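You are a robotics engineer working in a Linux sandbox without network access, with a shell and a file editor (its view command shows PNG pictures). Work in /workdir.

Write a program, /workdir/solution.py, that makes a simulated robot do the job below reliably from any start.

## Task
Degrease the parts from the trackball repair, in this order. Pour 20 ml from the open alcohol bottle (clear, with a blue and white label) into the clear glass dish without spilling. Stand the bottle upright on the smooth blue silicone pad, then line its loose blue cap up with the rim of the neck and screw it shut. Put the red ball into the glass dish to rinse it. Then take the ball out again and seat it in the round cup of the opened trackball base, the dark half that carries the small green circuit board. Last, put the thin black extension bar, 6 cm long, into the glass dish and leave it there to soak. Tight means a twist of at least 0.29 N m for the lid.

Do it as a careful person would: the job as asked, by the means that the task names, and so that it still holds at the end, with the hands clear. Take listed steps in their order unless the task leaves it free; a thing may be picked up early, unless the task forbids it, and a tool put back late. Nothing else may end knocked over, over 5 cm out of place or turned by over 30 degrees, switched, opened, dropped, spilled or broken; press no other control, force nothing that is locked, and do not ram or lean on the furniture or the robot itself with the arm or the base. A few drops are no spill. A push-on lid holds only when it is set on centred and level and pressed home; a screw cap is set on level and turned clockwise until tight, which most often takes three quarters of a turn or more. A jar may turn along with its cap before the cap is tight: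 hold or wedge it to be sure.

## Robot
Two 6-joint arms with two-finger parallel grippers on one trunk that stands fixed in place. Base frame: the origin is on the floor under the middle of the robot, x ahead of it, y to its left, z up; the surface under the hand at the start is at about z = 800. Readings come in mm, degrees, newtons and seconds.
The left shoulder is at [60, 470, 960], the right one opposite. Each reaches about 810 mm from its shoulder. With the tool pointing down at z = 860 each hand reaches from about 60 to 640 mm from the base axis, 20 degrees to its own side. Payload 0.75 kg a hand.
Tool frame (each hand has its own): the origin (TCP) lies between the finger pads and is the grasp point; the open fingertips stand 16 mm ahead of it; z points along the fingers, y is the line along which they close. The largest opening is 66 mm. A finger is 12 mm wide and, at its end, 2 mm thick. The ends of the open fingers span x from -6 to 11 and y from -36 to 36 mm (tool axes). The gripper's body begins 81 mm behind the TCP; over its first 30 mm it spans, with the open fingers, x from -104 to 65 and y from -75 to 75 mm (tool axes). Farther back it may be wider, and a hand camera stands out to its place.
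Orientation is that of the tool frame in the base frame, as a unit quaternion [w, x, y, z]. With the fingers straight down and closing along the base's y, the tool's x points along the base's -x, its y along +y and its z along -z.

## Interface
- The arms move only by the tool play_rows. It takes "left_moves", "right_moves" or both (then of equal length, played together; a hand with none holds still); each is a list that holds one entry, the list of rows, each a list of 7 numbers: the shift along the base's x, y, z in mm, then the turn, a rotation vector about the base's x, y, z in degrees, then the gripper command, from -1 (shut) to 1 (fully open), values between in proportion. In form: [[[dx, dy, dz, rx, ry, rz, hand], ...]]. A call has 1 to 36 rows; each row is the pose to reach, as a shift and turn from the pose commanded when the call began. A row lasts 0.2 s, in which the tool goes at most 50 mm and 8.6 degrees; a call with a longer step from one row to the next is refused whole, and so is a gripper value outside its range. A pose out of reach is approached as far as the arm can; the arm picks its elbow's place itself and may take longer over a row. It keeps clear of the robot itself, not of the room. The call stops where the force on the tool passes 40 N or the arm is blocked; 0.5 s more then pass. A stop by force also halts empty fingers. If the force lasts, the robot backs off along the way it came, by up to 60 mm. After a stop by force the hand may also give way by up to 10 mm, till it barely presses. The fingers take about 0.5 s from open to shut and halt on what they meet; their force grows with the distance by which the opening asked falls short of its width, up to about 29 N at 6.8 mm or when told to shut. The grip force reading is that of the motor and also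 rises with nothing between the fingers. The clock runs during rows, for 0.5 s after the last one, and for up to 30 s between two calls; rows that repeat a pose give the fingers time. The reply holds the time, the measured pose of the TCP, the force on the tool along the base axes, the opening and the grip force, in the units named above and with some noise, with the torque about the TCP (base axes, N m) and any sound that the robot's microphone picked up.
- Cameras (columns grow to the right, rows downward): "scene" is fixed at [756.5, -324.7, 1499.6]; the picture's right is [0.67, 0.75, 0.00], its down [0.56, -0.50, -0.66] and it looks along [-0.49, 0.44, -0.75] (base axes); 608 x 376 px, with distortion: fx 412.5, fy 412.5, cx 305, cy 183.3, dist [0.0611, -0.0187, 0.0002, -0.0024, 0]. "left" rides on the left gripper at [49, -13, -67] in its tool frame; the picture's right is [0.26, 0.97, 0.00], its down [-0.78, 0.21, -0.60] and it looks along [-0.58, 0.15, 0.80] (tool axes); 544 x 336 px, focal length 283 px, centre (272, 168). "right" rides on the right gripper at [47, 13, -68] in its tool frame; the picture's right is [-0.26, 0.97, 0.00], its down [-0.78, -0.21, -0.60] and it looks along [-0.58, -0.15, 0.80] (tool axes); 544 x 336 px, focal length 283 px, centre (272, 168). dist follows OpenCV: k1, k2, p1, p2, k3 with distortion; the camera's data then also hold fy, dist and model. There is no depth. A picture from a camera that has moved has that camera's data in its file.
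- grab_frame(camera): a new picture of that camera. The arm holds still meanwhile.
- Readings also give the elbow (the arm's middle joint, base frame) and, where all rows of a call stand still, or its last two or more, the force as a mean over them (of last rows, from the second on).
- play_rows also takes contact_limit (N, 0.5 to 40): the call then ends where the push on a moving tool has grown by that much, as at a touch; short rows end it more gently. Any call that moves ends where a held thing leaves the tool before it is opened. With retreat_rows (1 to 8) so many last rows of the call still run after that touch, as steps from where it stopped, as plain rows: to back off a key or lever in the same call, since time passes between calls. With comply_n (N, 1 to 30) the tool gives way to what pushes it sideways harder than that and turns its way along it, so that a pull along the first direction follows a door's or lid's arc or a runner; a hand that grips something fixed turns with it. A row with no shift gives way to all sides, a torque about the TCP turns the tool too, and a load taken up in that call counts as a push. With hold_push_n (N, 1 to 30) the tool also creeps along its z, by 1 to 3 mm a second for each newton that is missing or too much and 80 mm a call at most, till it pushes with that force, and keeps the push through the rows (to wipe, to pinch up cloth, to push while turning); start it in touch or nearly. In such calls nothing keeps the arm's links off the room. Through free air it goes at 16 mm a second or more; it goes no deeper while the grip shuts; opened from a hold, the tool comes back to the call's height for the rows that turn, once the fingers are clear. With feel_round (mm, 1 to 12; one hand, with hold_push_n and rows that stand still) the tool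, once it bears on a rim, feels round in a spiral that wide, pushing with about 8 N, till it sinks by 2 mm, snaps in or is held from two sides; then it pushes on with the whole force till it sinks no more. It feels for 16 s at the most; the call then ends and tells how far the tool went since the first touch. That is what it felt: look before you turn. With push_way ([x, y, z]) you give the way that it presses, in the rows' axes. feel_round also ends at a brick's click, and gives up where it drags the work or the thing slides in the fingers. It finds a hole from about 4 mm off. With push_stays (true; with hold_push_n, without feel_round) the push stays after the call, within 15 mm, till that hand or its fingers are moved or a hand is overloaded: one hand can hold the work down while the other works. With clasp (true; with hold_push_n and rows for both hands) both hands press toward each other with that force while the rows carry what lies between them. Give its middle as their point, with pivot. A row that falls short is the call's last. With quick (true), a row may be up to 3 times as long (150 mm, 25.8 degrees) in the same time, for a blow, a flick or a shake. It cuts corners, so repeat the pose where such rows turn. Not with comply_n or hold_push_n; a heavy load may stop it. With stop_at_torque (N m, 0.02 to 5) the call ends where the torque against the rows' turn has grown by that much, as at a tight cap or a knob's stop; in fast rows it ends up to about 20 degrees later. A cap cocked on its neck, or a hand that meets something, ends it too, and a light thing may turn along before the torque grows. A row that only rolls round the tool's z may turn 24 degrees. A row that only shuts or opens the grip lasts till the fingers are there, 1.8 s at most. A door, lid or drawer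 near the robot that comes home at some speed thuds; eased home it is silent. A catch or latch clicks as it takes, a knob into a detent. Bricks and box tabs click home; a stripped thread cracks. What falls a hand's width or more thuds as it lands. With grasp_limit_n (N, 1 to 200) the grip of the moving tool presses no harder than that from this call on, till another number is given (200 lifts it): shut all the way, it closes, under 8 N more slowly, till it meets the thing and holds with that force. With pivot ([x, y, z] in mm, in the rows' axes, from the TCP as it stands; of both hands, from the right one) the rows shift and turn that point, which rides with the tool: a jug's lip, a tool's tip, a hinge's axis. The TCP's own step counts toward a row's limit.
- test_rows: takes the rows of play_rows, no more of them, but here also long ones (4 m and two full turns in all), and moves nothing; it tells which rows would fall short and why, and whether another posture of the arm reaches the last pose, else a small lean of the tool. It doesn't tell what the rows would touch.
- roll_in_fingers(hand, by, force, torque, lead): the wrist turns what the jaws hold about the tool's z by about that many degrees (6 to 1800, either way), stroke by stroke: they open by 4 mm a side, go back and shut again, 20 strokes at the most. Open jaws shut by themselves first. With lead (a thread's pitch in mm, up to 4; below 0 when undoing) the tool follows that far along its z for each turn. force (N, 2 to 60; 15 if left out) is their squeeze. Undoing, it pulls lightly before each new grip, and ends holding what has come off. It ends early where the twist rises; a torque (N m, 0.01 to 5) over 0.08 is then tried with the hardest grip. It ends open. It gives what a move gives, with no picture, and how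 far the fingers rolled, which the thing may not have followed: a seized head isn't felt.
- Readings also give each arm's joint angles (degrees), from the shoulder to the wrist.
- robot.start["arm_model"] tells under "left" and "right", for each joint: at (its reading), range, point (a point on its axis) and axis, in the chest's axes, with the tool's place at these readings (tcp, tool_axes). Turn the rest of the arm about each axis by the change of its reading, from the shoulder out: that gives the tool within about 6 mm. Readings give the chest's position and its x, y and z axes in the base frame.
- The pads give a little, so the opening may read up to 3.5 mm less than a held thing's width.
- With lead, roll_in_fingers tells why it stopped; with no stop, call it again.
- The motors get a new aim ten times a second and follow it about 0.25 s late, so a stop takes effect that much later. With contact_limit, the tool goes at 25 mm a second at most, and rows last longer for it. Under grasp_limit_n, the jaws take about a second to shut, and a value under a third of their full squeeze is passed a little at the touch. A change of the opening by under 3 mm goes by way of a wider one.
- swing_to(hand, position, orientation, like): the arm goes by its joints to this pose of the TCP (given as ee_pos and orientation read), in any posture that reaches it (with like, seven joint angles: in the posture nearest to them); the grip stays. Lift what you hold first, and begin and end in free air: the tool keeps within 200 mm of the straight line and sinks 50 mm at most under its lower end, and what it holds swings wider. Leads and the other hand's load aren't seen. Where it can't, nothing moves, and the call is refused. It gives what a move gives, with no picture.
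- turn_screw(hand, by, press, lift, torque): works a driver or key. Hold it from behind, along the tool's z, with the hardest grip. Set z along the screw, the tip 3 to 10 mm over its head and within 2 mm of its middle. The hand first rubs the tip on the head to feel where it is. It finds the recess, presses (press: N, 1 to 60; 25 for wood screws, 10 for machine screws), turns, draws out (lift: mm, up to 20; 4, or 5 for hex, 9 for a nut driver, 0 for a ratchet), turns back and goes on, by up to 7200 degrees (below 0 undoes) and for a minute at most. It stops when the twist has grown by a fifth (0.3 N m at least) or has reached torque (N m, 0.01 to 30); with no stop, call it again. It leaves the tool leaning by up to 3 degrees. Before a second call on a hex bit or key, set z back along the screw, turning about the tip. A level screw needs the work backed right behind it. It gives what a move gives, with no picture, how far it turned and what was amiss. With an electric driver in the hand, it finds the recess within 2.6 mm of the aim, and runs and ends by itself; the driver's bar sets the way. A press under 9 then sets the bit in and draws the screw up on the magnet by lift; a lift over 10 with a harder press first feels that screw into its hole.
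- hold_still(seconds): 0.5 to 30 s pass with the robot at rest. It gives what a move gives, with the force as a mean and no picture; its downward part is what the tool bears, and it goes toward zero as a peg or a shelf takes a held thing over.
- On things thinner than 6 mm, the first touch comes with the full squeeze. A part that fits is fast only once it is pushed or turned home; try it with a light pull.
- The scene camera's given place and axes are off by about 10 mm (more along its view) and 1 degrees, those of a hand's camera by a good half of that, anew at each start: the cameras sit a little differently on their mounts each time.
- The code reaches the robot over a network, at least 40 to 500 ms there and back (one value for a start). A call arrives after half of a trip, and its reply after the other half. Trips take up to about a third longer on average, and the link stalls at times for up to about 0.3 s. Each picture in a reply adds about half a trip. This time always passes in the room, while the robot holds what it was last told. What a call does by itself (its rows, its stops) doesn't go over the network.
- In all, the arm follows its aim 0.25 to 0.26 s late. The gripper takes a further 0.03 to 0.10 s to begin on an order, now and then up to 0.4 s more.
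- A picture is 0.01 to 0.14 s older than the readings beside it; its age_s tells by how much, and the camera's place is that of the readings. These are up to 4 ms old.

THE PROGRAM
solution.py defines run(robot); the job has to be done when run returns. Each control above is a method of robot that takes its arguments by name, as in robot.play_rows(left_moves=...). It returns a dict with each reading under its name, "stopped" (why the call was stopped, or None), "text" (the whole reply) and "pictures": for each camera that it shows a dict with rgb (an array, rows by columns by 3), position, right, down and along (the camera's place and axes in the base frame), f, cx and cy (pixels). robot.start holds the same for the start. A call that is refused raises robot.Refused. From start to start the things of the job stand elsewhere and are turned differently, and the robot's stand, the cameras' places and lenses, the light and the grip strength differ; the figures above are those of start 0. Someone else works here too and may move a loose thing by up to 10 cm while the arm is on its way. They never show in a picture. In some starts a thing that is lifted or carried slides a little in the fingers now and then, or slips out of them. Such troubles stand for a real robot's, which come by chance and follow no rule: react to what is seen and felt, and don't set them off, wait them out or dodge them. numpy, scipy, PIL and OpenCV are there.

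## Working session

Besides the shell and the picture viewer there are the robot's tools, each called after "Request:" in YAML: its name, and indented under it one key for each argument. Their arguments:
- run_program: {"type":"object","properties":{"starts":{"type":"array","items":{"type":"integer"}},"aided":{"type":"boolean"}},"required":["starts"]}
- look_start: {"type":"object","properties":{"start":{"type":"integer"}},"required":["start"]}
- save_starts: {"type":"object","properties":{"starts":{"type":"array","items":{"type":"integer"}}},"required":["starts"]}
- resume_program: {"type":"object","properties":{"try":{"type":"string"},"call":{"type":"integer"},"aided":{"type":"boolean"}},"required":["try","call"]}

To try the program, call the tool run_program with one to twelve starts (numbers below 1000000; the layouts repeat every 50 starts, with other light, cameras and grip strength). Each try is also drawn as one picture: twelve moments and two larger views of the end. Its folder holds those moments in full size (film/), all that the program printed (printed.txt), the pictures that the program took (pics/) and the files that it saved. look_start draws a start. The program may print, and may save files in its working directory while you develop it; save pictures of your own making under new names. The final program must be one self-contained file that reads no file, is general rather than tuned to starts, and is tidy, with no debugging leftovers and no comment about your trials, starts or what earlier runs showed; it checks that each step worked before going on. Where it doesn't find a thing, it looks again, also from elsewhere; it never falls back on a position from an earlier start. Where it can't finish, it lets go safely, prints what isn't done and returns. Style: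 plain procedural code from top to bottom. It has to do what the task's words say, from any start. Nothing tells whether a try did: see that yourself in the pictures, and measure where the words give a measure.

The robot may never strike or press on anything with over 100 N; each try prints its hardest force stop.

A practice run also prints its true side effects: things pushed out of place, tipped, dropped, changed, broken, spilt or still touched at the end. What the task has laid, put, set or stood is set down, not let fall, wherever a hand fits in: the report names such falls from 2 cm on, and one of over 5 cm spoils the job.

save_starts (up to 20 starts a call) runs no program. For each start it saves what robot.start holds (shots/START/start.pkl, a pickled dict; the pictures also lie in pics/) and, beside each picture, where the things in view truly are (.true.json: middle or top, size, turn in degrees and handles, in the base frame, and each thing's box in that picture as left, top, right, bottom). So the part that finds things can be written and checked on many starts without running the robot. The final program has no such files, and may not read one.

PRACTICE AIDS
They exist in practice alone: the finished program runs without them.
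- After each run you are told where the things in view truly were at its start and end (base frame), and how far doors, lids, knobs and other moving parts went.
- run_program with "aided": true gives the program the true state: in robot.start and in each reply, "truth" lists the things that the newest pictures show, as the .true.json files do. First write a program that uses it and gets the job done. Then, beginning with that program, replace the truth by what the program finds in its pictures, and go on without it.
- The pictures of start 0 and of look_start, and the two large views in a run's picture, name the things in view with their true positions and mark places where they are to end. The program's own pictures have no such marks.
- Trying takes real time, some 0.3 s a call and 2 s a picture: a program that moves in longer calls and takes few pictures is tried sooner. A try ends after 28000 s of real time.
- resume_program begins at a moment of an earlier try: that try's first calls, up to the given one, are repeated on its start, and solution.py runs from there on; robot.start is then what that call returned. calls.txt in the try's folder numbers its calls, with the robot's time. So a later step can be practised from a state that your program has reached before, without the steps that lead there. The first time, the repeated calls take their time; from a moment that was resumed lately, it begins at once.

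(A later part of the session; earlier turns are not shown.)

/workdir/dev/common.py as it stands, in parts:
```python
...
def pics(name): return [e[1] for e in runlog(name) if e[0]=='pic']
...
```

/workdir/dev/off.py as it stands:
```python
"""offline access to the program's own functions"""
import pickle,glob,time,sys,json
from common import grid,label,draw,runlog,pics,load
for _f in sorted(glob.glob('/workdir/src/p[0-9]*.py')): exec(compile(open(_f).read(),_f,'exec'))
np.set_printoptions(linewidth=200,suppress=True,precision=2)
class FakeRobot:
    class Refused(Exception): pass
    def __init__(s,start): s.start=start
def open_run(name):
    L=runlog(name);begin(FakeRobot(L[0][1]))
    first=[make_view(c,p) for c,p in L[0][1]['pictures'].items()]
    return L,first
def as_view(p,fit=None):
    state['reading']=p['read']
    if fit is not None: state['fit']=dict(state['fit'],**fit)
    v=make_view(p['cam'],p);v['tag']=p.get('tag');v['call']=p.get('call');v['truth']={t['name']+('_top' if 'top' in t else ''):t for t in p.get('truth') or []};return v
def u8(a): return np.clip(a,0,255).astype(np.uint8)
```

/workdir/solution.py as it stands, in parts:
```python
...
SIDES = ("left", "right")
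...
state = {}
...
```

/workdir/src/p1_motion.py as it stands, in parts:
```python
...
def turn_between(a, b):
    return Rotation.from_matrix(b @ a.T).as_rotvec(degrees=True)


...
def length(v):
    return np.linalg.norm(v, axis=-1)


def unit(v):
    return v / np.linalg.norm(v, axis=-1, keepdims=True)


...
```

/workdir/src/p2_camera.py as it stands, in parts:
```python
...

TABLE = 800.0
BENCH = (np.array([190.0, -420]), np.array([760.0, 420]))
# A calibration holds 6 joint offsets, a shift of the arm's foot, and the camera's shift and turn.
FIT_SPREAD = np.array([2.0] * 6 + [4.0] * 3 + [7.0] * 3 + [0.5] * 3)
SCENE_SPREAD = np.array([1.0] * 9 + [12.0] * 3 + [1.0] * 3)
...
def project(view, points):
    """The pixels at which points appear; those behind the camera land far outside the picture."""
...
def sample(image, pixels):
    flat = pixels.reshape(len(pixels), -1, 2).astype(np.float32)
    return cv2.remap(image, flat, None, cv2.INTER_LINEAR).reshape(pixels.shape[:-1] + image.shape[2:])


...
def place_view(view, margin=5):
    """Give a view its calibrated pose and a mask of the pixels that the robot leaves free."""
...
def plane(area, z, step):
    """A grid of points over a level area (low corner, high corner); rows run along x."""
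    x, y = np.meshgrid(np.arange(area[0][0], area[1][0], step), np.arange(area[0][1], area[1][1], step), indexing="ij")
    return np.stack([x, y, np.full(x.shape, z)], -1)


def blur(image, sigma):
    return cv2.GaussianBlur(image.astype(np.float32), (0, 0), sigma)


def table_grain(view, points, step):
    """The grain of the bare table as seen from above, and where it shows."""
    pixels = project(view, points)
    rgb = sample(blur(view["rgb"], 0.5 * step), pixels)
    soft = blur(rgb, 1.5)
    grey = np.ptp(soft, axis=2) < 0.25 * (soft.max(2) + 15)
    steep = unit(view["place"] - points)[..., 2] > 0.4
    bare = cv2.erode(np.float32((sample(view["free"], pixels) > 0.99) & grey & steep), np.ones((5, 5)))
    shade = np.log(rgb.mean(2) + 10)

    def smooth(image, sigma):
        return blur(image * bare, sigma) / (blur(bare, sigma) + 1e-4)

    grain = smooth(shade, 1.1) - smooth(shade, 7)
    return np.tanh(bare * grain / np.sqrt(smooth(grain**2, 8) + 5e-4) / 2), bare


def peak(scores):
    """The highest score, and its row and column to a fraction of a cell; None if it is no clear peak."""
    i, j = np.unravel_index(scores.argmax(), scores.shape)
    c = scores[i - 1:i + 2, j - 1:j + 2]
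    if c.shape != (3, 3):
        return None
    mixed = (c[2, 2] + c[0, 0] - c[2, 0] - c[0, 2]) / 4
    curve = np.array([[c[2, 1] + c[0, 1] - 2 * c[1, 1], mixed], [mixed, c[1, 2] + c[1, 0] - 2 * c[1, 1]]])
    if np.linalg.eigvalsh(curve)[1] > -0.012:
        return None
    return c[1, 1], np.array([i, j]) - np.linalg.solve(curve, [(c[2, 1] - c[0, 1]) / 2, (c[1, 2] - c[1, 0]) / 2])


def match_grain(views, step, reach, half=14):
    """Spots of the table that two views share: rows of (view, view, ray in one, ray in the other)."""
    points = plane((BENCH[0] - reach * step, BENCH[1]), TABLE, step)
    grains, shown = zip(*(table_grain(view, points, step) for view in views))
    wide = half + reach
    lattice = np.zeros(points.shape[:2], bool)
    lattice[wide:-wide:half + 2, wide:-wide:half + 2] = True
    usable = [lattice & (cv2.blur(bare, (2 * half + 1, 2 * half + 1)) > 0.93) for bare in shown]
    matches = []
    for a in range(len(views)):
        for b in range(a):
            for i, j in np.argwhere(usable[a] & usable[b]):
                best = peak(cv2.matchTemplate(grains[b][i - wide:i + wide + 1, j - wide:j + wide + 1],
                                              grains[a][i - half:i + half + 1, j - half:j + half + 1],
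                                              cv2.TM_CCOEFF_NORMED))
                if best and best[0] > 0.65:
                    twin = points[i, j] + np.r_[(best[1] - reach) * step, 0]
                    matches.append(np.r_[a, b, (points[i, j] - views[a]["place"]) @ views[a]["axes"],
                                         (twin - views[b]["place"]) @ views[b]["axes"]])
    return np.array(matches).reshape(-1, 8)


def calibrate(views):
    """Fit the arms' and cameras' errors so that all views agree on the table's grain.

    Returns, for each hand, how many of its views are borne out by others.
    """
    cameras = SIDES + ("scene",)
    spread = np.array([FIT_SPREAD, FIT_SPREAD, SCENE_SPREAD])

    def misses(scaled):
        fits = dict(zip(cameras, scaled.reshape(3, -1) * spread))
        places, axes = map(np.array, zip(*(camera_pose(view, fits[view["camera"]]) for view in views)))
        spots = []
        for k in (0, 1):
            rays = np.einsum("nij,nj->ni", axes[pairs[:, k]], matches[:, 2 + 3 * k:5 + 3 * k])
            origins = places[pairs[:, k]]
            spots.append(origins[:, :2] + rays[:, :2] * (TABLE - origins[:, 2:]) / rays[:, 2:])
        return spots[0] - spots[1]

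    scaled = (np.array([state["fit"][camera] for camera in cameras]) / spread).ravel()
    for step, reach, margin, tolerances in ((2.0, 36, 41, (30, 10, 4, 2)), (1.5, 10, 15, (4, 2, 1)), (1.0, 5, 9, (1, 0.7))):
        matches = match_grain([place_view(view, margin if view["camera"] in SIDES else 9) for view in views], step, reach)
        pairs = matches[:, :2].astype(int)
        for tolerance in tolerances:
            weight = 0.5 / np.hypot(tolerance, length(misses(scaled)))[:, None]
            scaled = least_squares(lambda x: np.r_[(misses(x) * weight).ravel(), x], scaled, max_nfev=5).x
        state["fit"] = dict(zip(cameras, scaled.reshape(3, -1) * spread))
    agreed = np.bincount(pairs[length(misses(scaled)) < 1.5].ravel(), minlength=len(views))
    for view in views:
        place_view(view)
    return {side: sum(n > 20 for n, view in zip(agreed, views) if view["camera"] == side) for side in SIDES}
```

View /workdir/view/a.png

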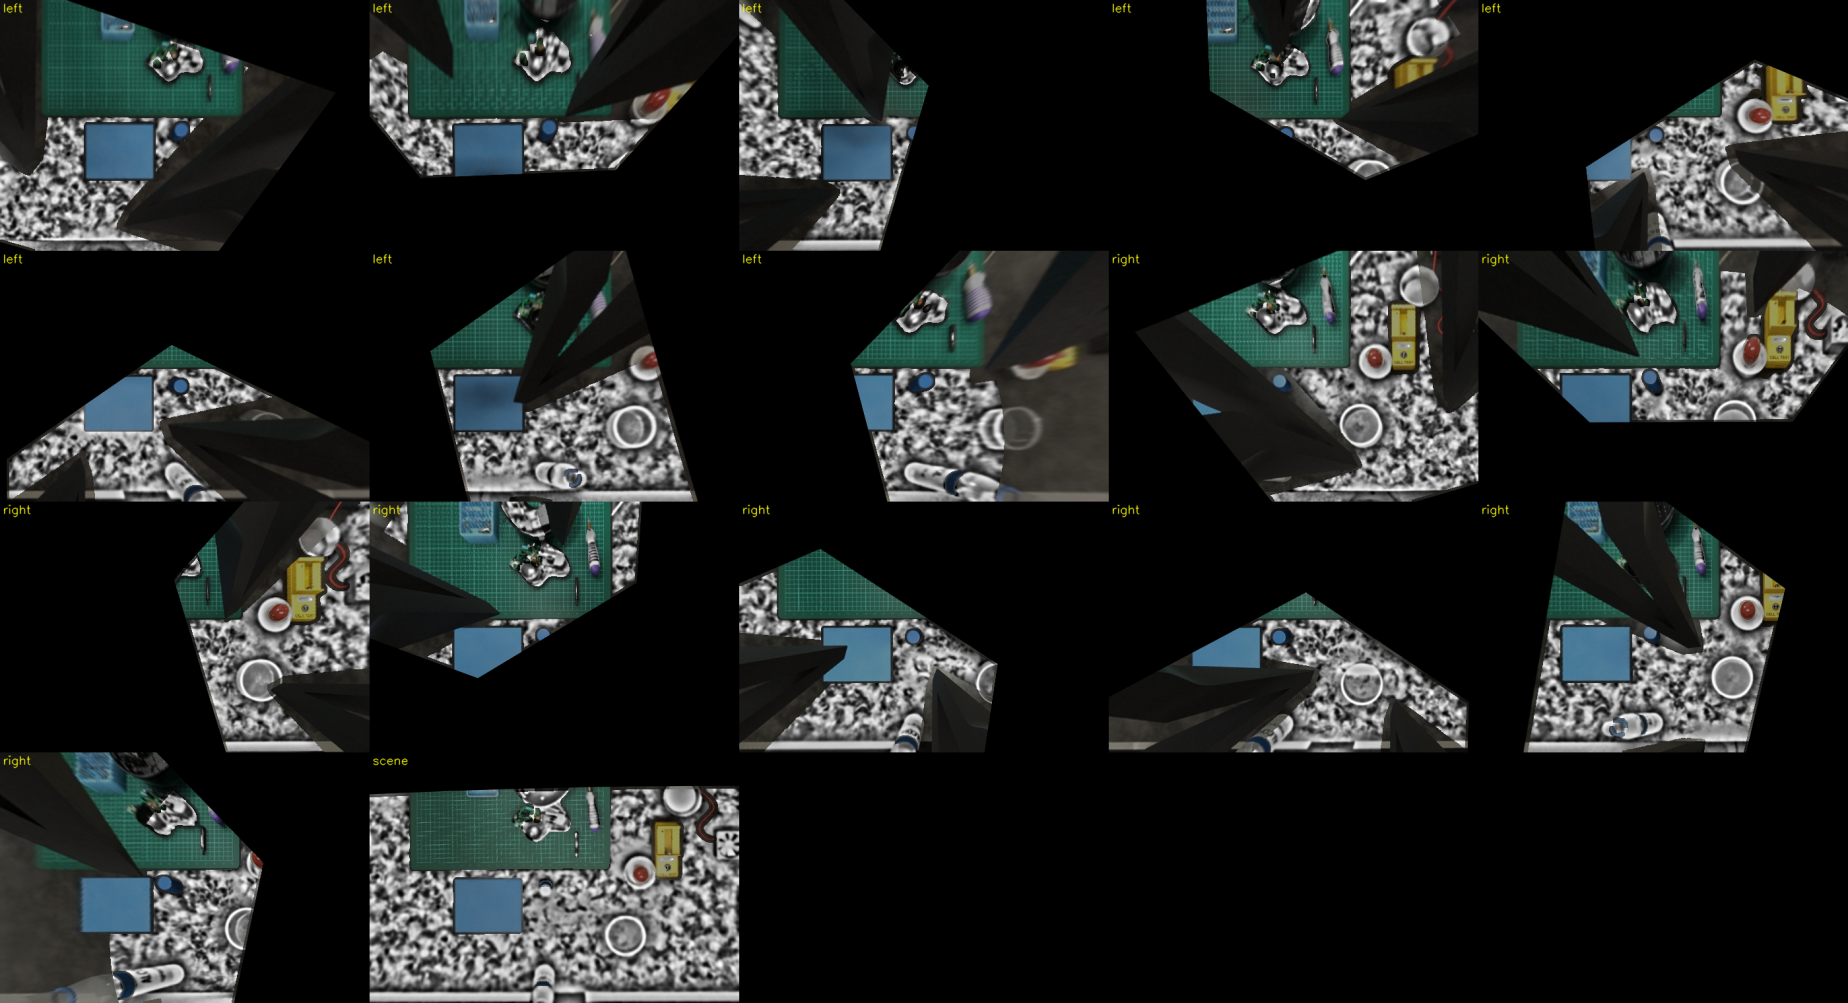

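```bash
cd /workdir; python3 - <<'E'
s=open('src/p2_camera.py').read()
s=s.replace('TABLE = 800.0\n','TABLE = 800.0\nMAT = TABLE + 3\n')
s=s.replace("FIT_SPREAD = np.array([2.0] * 6 + [4.0] * 3 + [7.0] * 3 + [0.5] * 3)","FIT_SPREAD = np.array([0.8, 0.4, 0.5, 2.5, 2, 2] + [2.5] * 3 + [6.0] * 3 + [0.4] * 3)")
a=s.index('def table_grain');b=s.index('def peak')
s=s[:a]+'''def bench_grain(view, points, step):
    """The grain of the bench as seen from above, and masks of the bare table and of the green mat."""
    pixels = project(view, points)
    rgb = sample(blur(view["rgb"], 0.5 * step), pixels)
    soft = blur(rgb, 1.5)
    shown = (sample(view["free"], pixels) > 0.99) & (unit(view["place"] - points)[..., 2] > 0.4)
    grey = np.ptp(soft, axis=2) < 0.25 * (soft.max(2) + 15)
    green = (soft.argmax(2) == 1) & ~grey
    masks = [cv2.erode(np.float32(shown & kind), np.ones((5, 5))) for kind in (grey, green)]
    flat, shade = sum(masks), np.log(rgb.mean(2) + 10)

    def smooth(image, sigma):
        return blur(image * flat, sigma) / (blur(flat, sigma) + 1e-4)

    grain = smooth(shade, 1.1) - smooth(shade, 7)
    return np.tanh(flat * grain / np.sqrt(smooth(grain**2, 8) + 5e-4) / 2), masks


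'''+s[b:]
a=s.index('def match_grain');b=s.index('def calibrate')
s=s[:a]+'''def match_grain(views, step, reach, half=13):
    """Spots of the bench that two views share: rows of (view, view, height, ray in one, ray in the other).

    The mat's grid repeats every 10 mm, so it counts only in a search narrower than that.
    """
    points = plane((BENCH[0] - reach * step, BENCH[1]), TABLE + 1, step)
    wide = half + reach
    lattice = np.zeros(points.shape[:2], bool)
    lattice[wide:-wide:half + 3, wide:-wide:half + 3] = True
    grains, heights = [], []
    for view in views:
        grain, masks = bench_grain(view, points, step)
        table, mat = (lattice & (cv2.blur(mask, (2 * half + 1, 2 * half + 1)) > 0.93) for mask in masks)
        grains.append(grain)
        heights.append(np.float32(table * TABLE + mat * MAT * (reach * step <= 5)))
    matches = []
    for a in range(len(views)):
        for b in range(a):
            shared = np.argwhere((heights[a] > 0) & (heights[a] == heights[b]))
            for i, j in shared[::len(shared) // 60 + 1]:
                best = peak(cv2.matchTemplate(grains[b][i - wide:i + wide + 1, j - wide:j + wide + 1],
                                              grains[a][i - half:i + half + 1, j - half:j + half + 1],
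                                              cv2.TM_CCOEFF_NORMED))
                if best and best[0] > 0.65:
                    twin = points[i, j] + np.r_[(best[1] - reach) * step, 0]
                    matches.append(np.r_[a, b, heights[a][i, j], (points[i, j] - views[a]["place"]) @ views[a]["axes"],
                                         (twin - views[b]["place"]) @ views[b]["axes"]])
    return np.array(matches).reshape(-1, 9)


'''+s[b:]
s=s.replace("matches[:, 2 + 3 * k:5 + 3 * k]","matches[:, 3 + 3 * k:6 + 3 * k]").replace("(TABLE - origins[:, 2:])","(matches[:, 2:3] - origins[:, 2:])")
s=s.replace("    agreed = np.bincount","    state['dbg'] = (matches, misses(scaled))\n    agreed = np.bincount")
open('src/p2_camera.py','w').write(s)
E
cd dev; cat > t.py <<'E'
from sh import *
for s in (0,1,9):
    L,first=open_run('013_start%d'%s)
    P=pics('013_start%d'%s)
    V=first+[as_view(p) for p in P if p['tag']=='survey']
    X=[as_view(p) for p in P if p['tag'] in('before','later','dry','wet','pregrasp','stood','dish')]
    t=time.process_time();print(s,calibrate(V),time.process_time()-t);A=[(place_view(v)['place'],v['axes']) for v in X]
    for k in SIDES: print(' ',k,state['fit'][k])
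    m,e=state['dbg'];print('  n',[( (m[:,2]==h).sum(),np.median(length(e[m[:,2]==h])).round(2)) for h in (800,803)])
    calibrate(V+X)
    for k in SIDES: print(' ',k,state['fit'][k])
    m,e=state['dbg'];print('  per view',[(int(((m[:,0]==i)|(m[:,1]==i)).sum()),float(np.median(length(e[(m[:,0]==i)|(m[:,1]==i)])).round(1))) for i in range(len(V+X))])
    for v,a in zip(X,A): print('   ',v['camera'],v['tag'],v['place']-a[0],turn_between(a[1],v['axes']))
E
python3 t.py 2>/dev/null
```

```text
0 {'left': np.int64(8), 'right': np.int64(9)} 13.092285165
  left [ 0.81 -0.05  0.69 -1.85 -1.33 -2.47  0.19  1.25  4.15 -4.99 -2.48 -8.58 -0.07 -0.25 -0.08]
  right [-0.89 -0.34  0.18  3.24 -1.58  1.66 -0.07 -1.32  0.04  2.63  7.37  2.42 -0.09 -0.61  0.04]
  n [(np.int64(2413), np.float64(0.69)), (np.int64(1667), np.float64(0.54))]
  left [ 0.87 -0.07  0.38 -1.96 -0.92 -2.46  0.32  1.12  2.62 -4.53 -2.85 -7.34 -0.16 -0.37 -0.08]
  right [-0.83 -0.28  0.08  3.23 -1.5   1.68 -0.17 -1.23 -0.56  2.4   7.56  1.99 -0.06 -0.58  0.04]
  per view [(716, 0.6), (350, 0.7), (557, 0.6), (635, 0.7), (565, 0.8), (479, 0.7), (510, 0.9), (371, 1.0), (402, 0.6), (732, 0.7), (528, 0.6), (524, 0.6), (525, 0.6), (427, 0.6), (503, 0.6), (443, 0.9), (322, 0.5), (725, 0.6), (439, 0.6), (711, 0.6), (348, 0.8), (186, 0.7), (213, 0.7), (242, 0.5), (87, 1.1), (18, 2.0), (160, 0.9), (0, nan), (146, 0.6), (116, 0.9), (53, 0.5), (208, 0.5), (91, 0.7)]
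    left before [ 0.13 -0.21 -1.09] [-0.14  0.05  0.06]
    left before [ 0.25 -0.96 -1.25] [-0.23  0.08  0.  ]
    left before [ 0.45 -1.87 -1.15] [-0.47  0.05 -0.06]
    right dry [-0.17  0.75 -0.13] [-0.07  0.04  0.04]
    right dry [-0.25  0.75 -0.12] [-0.06  0.01  0.  ]
    right pregrasp [-0.44  0.5  -0.07] [0.03 0.   0.08]
    left dish [ 0.26 -0.68 -1.09] [-0.04 -0.01  0.15]
    right stood [-0.68  0.45 -0.15] [-0.    0.01  0.09]
    left later [ 0.14 -0.17 -1.08] [-0.19  0.04  0.03]
    left later [ 0.39 -0.85 -1.14] [-0.31  0.02 -0.04]
    left later [ 0.72 -1.48 -1.02] [-0.46 -0.06 -0.07]
    right wet [-0.18  0.76 -0.14] [-0.07  0.04  0.03]
    right wet [-0.25  0.75 -0.12] [-0.06  0.01  0.  ]
1 {'left': np.int64(9), 'right': np.int64(9)} 13.724920475999994
  left [-0.12 -0.23  0.17  1.05 -1.13 -1.94  0.13 -0.53 -1.9  -3.4   5.9   6.72  0.6   0.18 -0.1 ]
  right [ 0.66  0.08 -0.25 -1.36 -1.91  0.14 -0.78  0.9  -4.24 -4.26 -0.31  5.56  0.25  0.48  0.  ]
  n [(np.int64(2826), np.float64(0.71)), (np.int64(2268), np.float64(0.42))]
  left [-0.11 -0.25  0.22  1.05 -1.2  -1.96  0.13 -0.39 -1.26 -3.6   5.53  6.91  0.55  0.21 -0.1 ]
  right [ 0.64  0.08 -0.2  -1.36 -1.97  0.15 -0.79  0.76 -3.44 -4.29 -0.13  5.75  0.27  0.49  0.  ]
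  per view [(682, 0.7), (396, 0.7), (614, 0.4), (679, 0.7), (641, 0.5), (530, 0.6), (603, 0.6), (364, 0.8), (498, 0.6), (732, 0.7), (598, 0.7), (569, 0.5), (507, 0.5), (363, 0.7), (557, 0.5), (510, 0.7), (400, 0.7), (731, 0.6), (622, 0.6), (680, 0.7), (206, 0.8), (132, 0.7), (157, 1.2), (7, 2.1), (299, 0.9), (0, nan), (173, 0.7), (117, 0.7), (119, 0.8), (187, 0.7), (63, 1.2)]
    right before [-0.06 -0.4   0.31] [ 0.01 -0.02 -0.04]
    right before [-0.12 -0.38  0.34] [-0.   -0.02 -0.06]
    right before [-0.16 -0.36  0.37] [-0.01 -0.01 -0.07]
    right pregrasp [-0.23 -0.3   0.4 ] [-0.08  0.02 -0.08]
    left dish [-0.19 -0.22  0.47] [ 0.01 -0.02  0.04]
    right stood [-0.13 -0.27  0.38] [-0.06  0.01 -0.09]
    left later [-0.36  0.44  0.41] [-0.04 -0.07  0.04]
    left later [-0.38  0.41  0.48] [-0.02 -0.07  0.07]
    left later [-0.37  0.38  0.54] [-0.01 -0.06  0.09]
    right wet [ 0.01 -0.13  0.35] [-0.02  0.01 -0.03]
    right wet [-0.   -0.14  0.41] [-0.01  0.03 -0.01]
9 {'left': np.int64(8), 'right': np.int64(9)} 16.558585003000005
  left [ 0.66  0.37 -0.46 -1.59  3.71  1.23  1.42  0.53 -1.31  4.57 -0.31 -3.95 -0.13  0.21  0.05]
  right [ 0.59  0.04  0.29 -1.38  1.14 -0.87 -0.81 -0.56 -1.23  7.11  0.41 -7.8   0.05  0.04 -0.03]
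  n [(np.int64(3717), np.float64(0.59)), (np.int64(1401), np.float64(0.54))]
  left [ 0.65  0.38 -0.43 -1.6   3.66  1.23  1.44  0.69 -0.97  4.61 -0.12 -3.76 -0.11  0.2   0.05]
  right [ 0.6   0.05  0.32 -1.38  1.1  -0.88 -0.83 -0.74 -0.82  7.16  0.3  -7.59  0.04  0.03 -0.03]
  per view [(685, 0.6), (546, 0.5), (626, 0.5), (595, 0.7), (649, 0.6), (434, 0.6), (591, 0.5), (439, 5.9), (609, 0.6), (618, 0.6), (519, 0.6), (422, 0.4), (572, 0.4), (469, 0.5), (489, 0.6), (521, 0.9), (427, 0.6), (644, 0.5), (599, 0.5), (688, 0.6), (314, 0.8), (227, 1.0), (220, 0.9), (210, 0.5), (52, 1.0), (41, 0.8)]
    left before [-0.09  0.33 -0.1 ] [-0.03  0.01 -0.02]
    left before [-0.07  0.37 -0.09] [-0.02  0.02 -0.04]
    left before [-0.04  0.41 -0.08] [-0.01  0.03 -0.05]
    right dry [-0.12 -0.3  -0.02] [ 0.01 -0.    0.02]
    right dry [-0.12 -0.33  0.02] [0.01 0.02 0.04]
    right pregrasp [-0.04 -0.15 -0.  ] [-0.04  0.01 -0.  ]
```

```bash
cd /workdir && ls && ls src dev runs | head -100 && cat src/p1_motion.py
```

```text
__pycache__
dev
pics
runs
shots
solution.py
src
start0
view
dev:
ba0.py
ba1.py
common.py
e1.py
e2.py
e3.py
e4.py
e5.py
e6.py
e7.py
fr0.py
hooks.py
kin0.py
lib0.py
lib1.py
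lib2.py
mk.sh
off.py
out.sh
sh.py
t.py
vol.py

runs:
003_start0
004_start0
004_start3
005_start0
006_start0
007_start0
008_start0
009_start0
010_start0
011_start0
012_start0
013_start0
013_start1
013_start9

src:
p1_motion.py
p2_camera.py
p3_things.py
"""Degrease the trackball parts: pour, cap the bottle, rinse and seat the ball, soak the bar.

Lengths are in mm and angles in degrees. A pose is a pair (position, axes), the axes being the
columns of a rotation matrix in the base frame.
"""
import cv2
import numpy as np
from scipy.ndimage import gaussian_filter1d
from scipy.optimize import least_squares
from scipy.spatial.transform import Rotation

# ---------------------------------------------------------------- the arms

SIDES = ("left", "right")
SHOULDER = {"left": np.array([60.0, 470, 960]), "right": np.array([60.0, -470, 960])}
JOINT_SIGN = {"left": np.array([-1.0, 1, 1, -1, 1, -1]), "right": np.ones(6)}
JOINT_RANGE = np.array([[-170, -95, 25, -160, 18, -168], [170, 67, 168, 160, 120, 168]])
UPPER_ARM, FOREARM, HAND = np.array([59.55, 0, 300]), 300.0, 199.7
# How far a joint's aim must lead to move it down (first row) or up (second row) its range.
FRICTION_LAG = np.array([[-0.2, -2.1, -0.7, -0.4, -0.5, -0.3], [0.2, 0.2, 0.5, 0.4, 0.3, 0.3]])
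LAG_RANGE = np.array([0.3, 1.6, 0.8, 0.6, 0.6, 0.4])
OPENING = 66.0
TRAVEL_HEIGHT = 975.0
UP = np.array([0.0, 0, 1])

state = {}


class Trouble(Exception):
    """A step did not work and cannot be mended."""


def turn(vector):
    return Rotation.from_rotvec(np.asarray(vector, float), degrees=True).as_matrix()


def turn_between(a, b):
    return Rotation.from_matrix(b @ a.T).as_rotvec(degrees=True)


def about_y(angle):
    c, s = np.cos(np.radians(angle)), np.sin(np.radians(angle))
    return np.array([[c, 0, s], [0, 1, 0], [-s, 0, c]])


def about_z(angle):
    c, s = np.cos(np.radians(angle)), np.sin(np.radians(angle))
    return np.array([[c, -s, 0], [s, c, 0], [0, 0, 1]])


def length(v):
    return np.linalg.norm(v, axis=-1)


def unit(v):
    return v / np.linalg.norm(v, axis=-1, keepdims=True)


def at_height(point, z):
    return np.array([point[0], point[1], z], float)


def bearing(side, point):
    return np.degrees(np.arctan2(point[1] - SHOULDER[side][1], point[0] - SHOULDER[side][0]))


def facing(yaw, lean=0.0, roll=0.0):
    """Tool axes: fingers leaning from straight down toward the heading yaw, camera beneath."""
    return about_z(yaw) @ about_y(180 - lean) @ about_z(roll)


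def linkage(side, q):
    """The tool's pose at joint angles q, and its shift and turn for one degree of each joint."""
    waist = about_z(q[0])
    forearm = waist @ about_y(q[1] + q[2]) @ about_z(q[3])
    axes = forearm @ about_y(q[4]) @ about_z(q[5])
    elbow = SHOULDER[side] + waist @ about_y(q[1]) @ UPPER_ARM
    wrist = elbow + FOREARM * forearm[:, 2]
    place = wrist + HAND * axes[:, 2]
    hinges = np.array([UP, waist[:, 1], waist[:, 1], forearm[:, 2], forearm[:, 1], axes[:, 2]])
    levers = place - np.array([SHOULDER[side], SHOULDER[side], elbow, wrist, wrist, wrist])
    return place, axes, np.hstack([np.radians(np.cross(hinges, levers)), hinges]).T


def joints_for(side, place, axes):
    """Joint angles for a pose, always with the wrist bent the same way; None if out of reach."""
    wrist = place - HAND * axes[:, 2] - SHOULDER[side]
    span, upper = length(wrist), length(UPPER_ARM)
    if not 130 < span < upper + FOREARM - 7:
        return None
    slope = np.arctan2(length(wrist[:2]), wrist[2])
    shoulder = slope - np.arccos((upper**2 + span**2 - FOREARM**2) / (2 * upper * span))
    shoulder -= np.arctan2(UPPER_ARM[0], UPPER_ARM[2])
    forearm = slope + np.arccos((FOREARM**2 + span**2 - upper**2) / (2 * FOREARM * span))
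    waist = np.arctan2(wrist[1], wrist[0])
    w = (about_z(np.degrees(waist)) @ about_y(np.degrees(forearm))).T @ axes
    return np.degrees([waist, shoulder, forearm - shoulder, np.arctan2(w[1, 2], w[0, 2]),
                       np.arccos(np.clip(w[2, 2], -1, 1)), np.arctan2(w[2, 1], -w[2, 0])])


def joints_near(side, place, axes, q):
    """Joint angles for a pose that lies close to the posture q."""
    weight = np.array([1, 1, 1, 3.5, 3.5, 3.5])
    for _ in range(5):
        p, r, slopes = linkage(side, q)
        slopes = slopes * weight[:, None]
        miss = np.r_[place - p, turn_between(r, axes)] * weight
        q = q + np.linalg.solve(slopes.T @ slopes + 0.01 * np.eye(6), slopes.T @ miss)
    return q


def reachable(side, place, axes):
    """Whether a pose keeps every joint off its limits and the wrist from straightening."""
    q = joints_for(side, place - state["fit"][side][6:9], axes)
    return q is not None and bool(np.all((JOINT_RANGE[0] < q) & (q < JOINT_RANGE[1])))


def read_pose(side):
    w, x, y, z = state["reading"][side + "_orientation"]
    return np.array(state["reading"][side + "_ee_pos"], float), Rotation.from_quat([x, y, z, w]).as_matrix()


def read_joints(side):
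    q = np.delete(np.array(state["reading"][side + "_joint angles"], float), 2) * JOINT_SIGN[side]
    return joints_near(side, *read_pose(side), q)


def tool_pose(side):
    """Where the tool really is: the readings corrected by the arm's calibration."""
    fit = state["fit"][side]
    place, axes, _ = linkage(side, read_joints(side) + fit[:6])
    return place + fit[6:9], axes


def gap(side):
    return state["reading"][side + "_finger_gap"]


def order(name, **arguments):
    reply = getattr(state["robot"], name)(**arguments)
    if "time_s" in reply:
        state["reading"] = reply
    return reply


def fell_short(reply):
    return any("out of reach" in key for key in reply)


def play(side, aims, **options):
    """Send the motors through a list of aims (poses as they are read). False if cut short."""
    for first in range(0, len(aims), 36):
        place, axes = state["aim"][side]
        grip = 2 * state["opening"][side] / OPENING - 1
        rows = [[*map(float, p - place), *map(float, turn_between(axes, r)), float(grip)]
                for p, r in aims[first:first + 36]]
        reply = order("play_rows", **{side + "_moves": [rows]}, **options)
        if reply["stopped"] or fell_short(reply):
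            state["aim"][side] = read_pose(side)
            return False
        state["aim"][side] = aims[first:first + 36][-1]
    return True


def learn_friction(side, start, way, run_up):
    """Update the friction lags from joints that were moved one way, freely, until they stopped."""
    q = read_joints(side)
    lag = joints_near(side, *state["aim"][side], q) - q
    for joint in np.flatnonzero(run_up > 0.3):
        row = int(way[joint] > 0)
        change = lag[joint] - state["lag"][side][row, joint]
        if way[joint] * change > 0 or way[joint] * (q - start)[joint] > 0.2 or run_up[joint] > 3:
            state["lag"][side][row, joint] += 0.6 * change
    state["lag"][side] = np.clip(state["lag"][side], FRICTION_LAG - LAG_RANGE, FRICTION_LAG + LAG_RANGE)


def follow(side, path, speed=35.0, spin=7.0, rest=1, free=True, **options):
    """Move through postures (joint angles as read), leading each joint by its friction lag."""
    q = start = read_joints(side)
    last = state["aim"][side]
    low, high = state["lag"][side]
    lag = np.clip(joints_near(side, *last, q) - q, low, high)
    way, run_up, aims = np.zeros(6), np.zeros(6), []
    for posture in path:
        step = posture - q
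        run_up = np.where(np.sign(step) == way, run_up, 0) + abs(step)
        way, q = np.sign(step), posture
        lag += (np.where(step > 0, high, low) - lag) * np.minimum(abs(step) / 0.15, 1)
        aim = linkage(side, q + lag)[:2]
        shift, twist = aim[0] - last[0], turn_between(last[1], aim[1])
        parts = int(max(length(shift) / min(48, speed + 20), length(twist) / min(8.4, spin + 3))) + 1
        aims += [(last[0] + shift * k / parts, turn(twist * k / parts) @ last[1]) for k in range(1, parts + 1)]
        last = aim
    done = play(side, aims + [last] * rest, **options)
    if done and free:
        learn_friction(side, start, way, run_up)
    return done


def postures_along(side, q, poses, speed=35.0, spin=7.0):
    """Postures (as read) that lead the real tool from posture q along straight lines through poses."""
    fit = state["fit"][side]
    q = q + fit[:6]
    place, axes, _ = linkage(side, q)
    path = []
    for goal, goal_axes in poses:
        shift, twist = goal - fit[6:9] - place, turn_between(axes, goal_axes)
        parts = int(max(length(shift) / speed, length(twist) / spin)) + 1
        for k in range(1, parts + 1):
            q = joints_near(side, place + shift * k / parts, turn(twist * k / parts) @ axes, q)
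            path.append(q - fit[:6])
        place, axes = place + shift, goal_axes
    return path


def glide(side, poses, speed=35.0, spin=7.0, **options):
    """Move the real tool along straight lines through poses; speed and spin are per row."""
    return follow(side, postures_along(side, read_joints(side), poses, speed, spin), speed, spin, **options)


def settle(side, place, axes, within=1.5, tries=4):
    """Nudge the tool until it really is at a pose close by."""
    for _ in range(tries):
        p, r = tool_pose(side)
        if length(place - p) < within and length(turn_between(r, axes)) < 0.5 * within:
            break
        glide(side, [(place, axes)], speed=15)


def aloft(side, place, axes):
    """The pose at travelling height over a pose, drawn in toward the shoulder as far as need be."""
    place = at_height(place, max(place[2], TRAVEL_HEIGHT))
    inward = unit(at_height(SHOULDER[side] - place, 0))
    for pull in range(0, 300, 10):
        if joints_for(side, place + pull * inward - state["fit"][side][6:9], axes) is not None:
            return place + pull * inward, axes
    raise Trouble("a place is out of the %s arm's reach" % side)


def travel(side, place, axes, speed=35.0):
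    """Go up, across by the joints, and down to a pose."""
    fit = state["fit"][side]
    over = aloft(side, place, axes)[0]
    path = postures_along(side, read_joints(side), [aloft(side, *tool_pose(side))], speed)
    start, end = path[-1], joints_for(side, over - fit[6:9], axes) - fit[:6]
    parts = int(max(length(linkage(side, start)[0] - over) / speed, abs(end - start).max() / 7)) + 1
    for q in np.linspace(start, end, parts + 1)[1:]:
        p, r, _ = linkage(side, q + fit[:6])
        path.append(joints_near(side, at_height(p, max(p[2], TRAVEL_HEIGHT - 10)), r, q + fit[:6]) - fit[:6])
    if not follow(side, path + postures_along(side, end, [(place, axes)], min(speed, 25)), speed):
        raise Trouble("the %s arm was stopped on its way" % side)


def park(side):
    travel(side, np.array([250, 0.8 * SHOULDER[side][1], 1060]), facing(-0.05 * SHOULDER[side][1]))


def set_opening(side, opening, rows=2, **options):
    state["opening"][side] = float(np.clip(opening, 0, OPENING))
    play(side, [state["aim"][side]] * rows, **options)


def begin(robot):
    state.clear()
    state.update(robot=robot, reading=robot.start, opening={side: OPENING for side in SIDES},
                 fit={camera: np.zeros(15) for camera in SIDES + ("scene",)}, mount={},
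                 lag={side: FRICTION_LAG.copy() for side in SIDES})
    state["aim"] = {side: read_pose(side) for side in SIDES}
```

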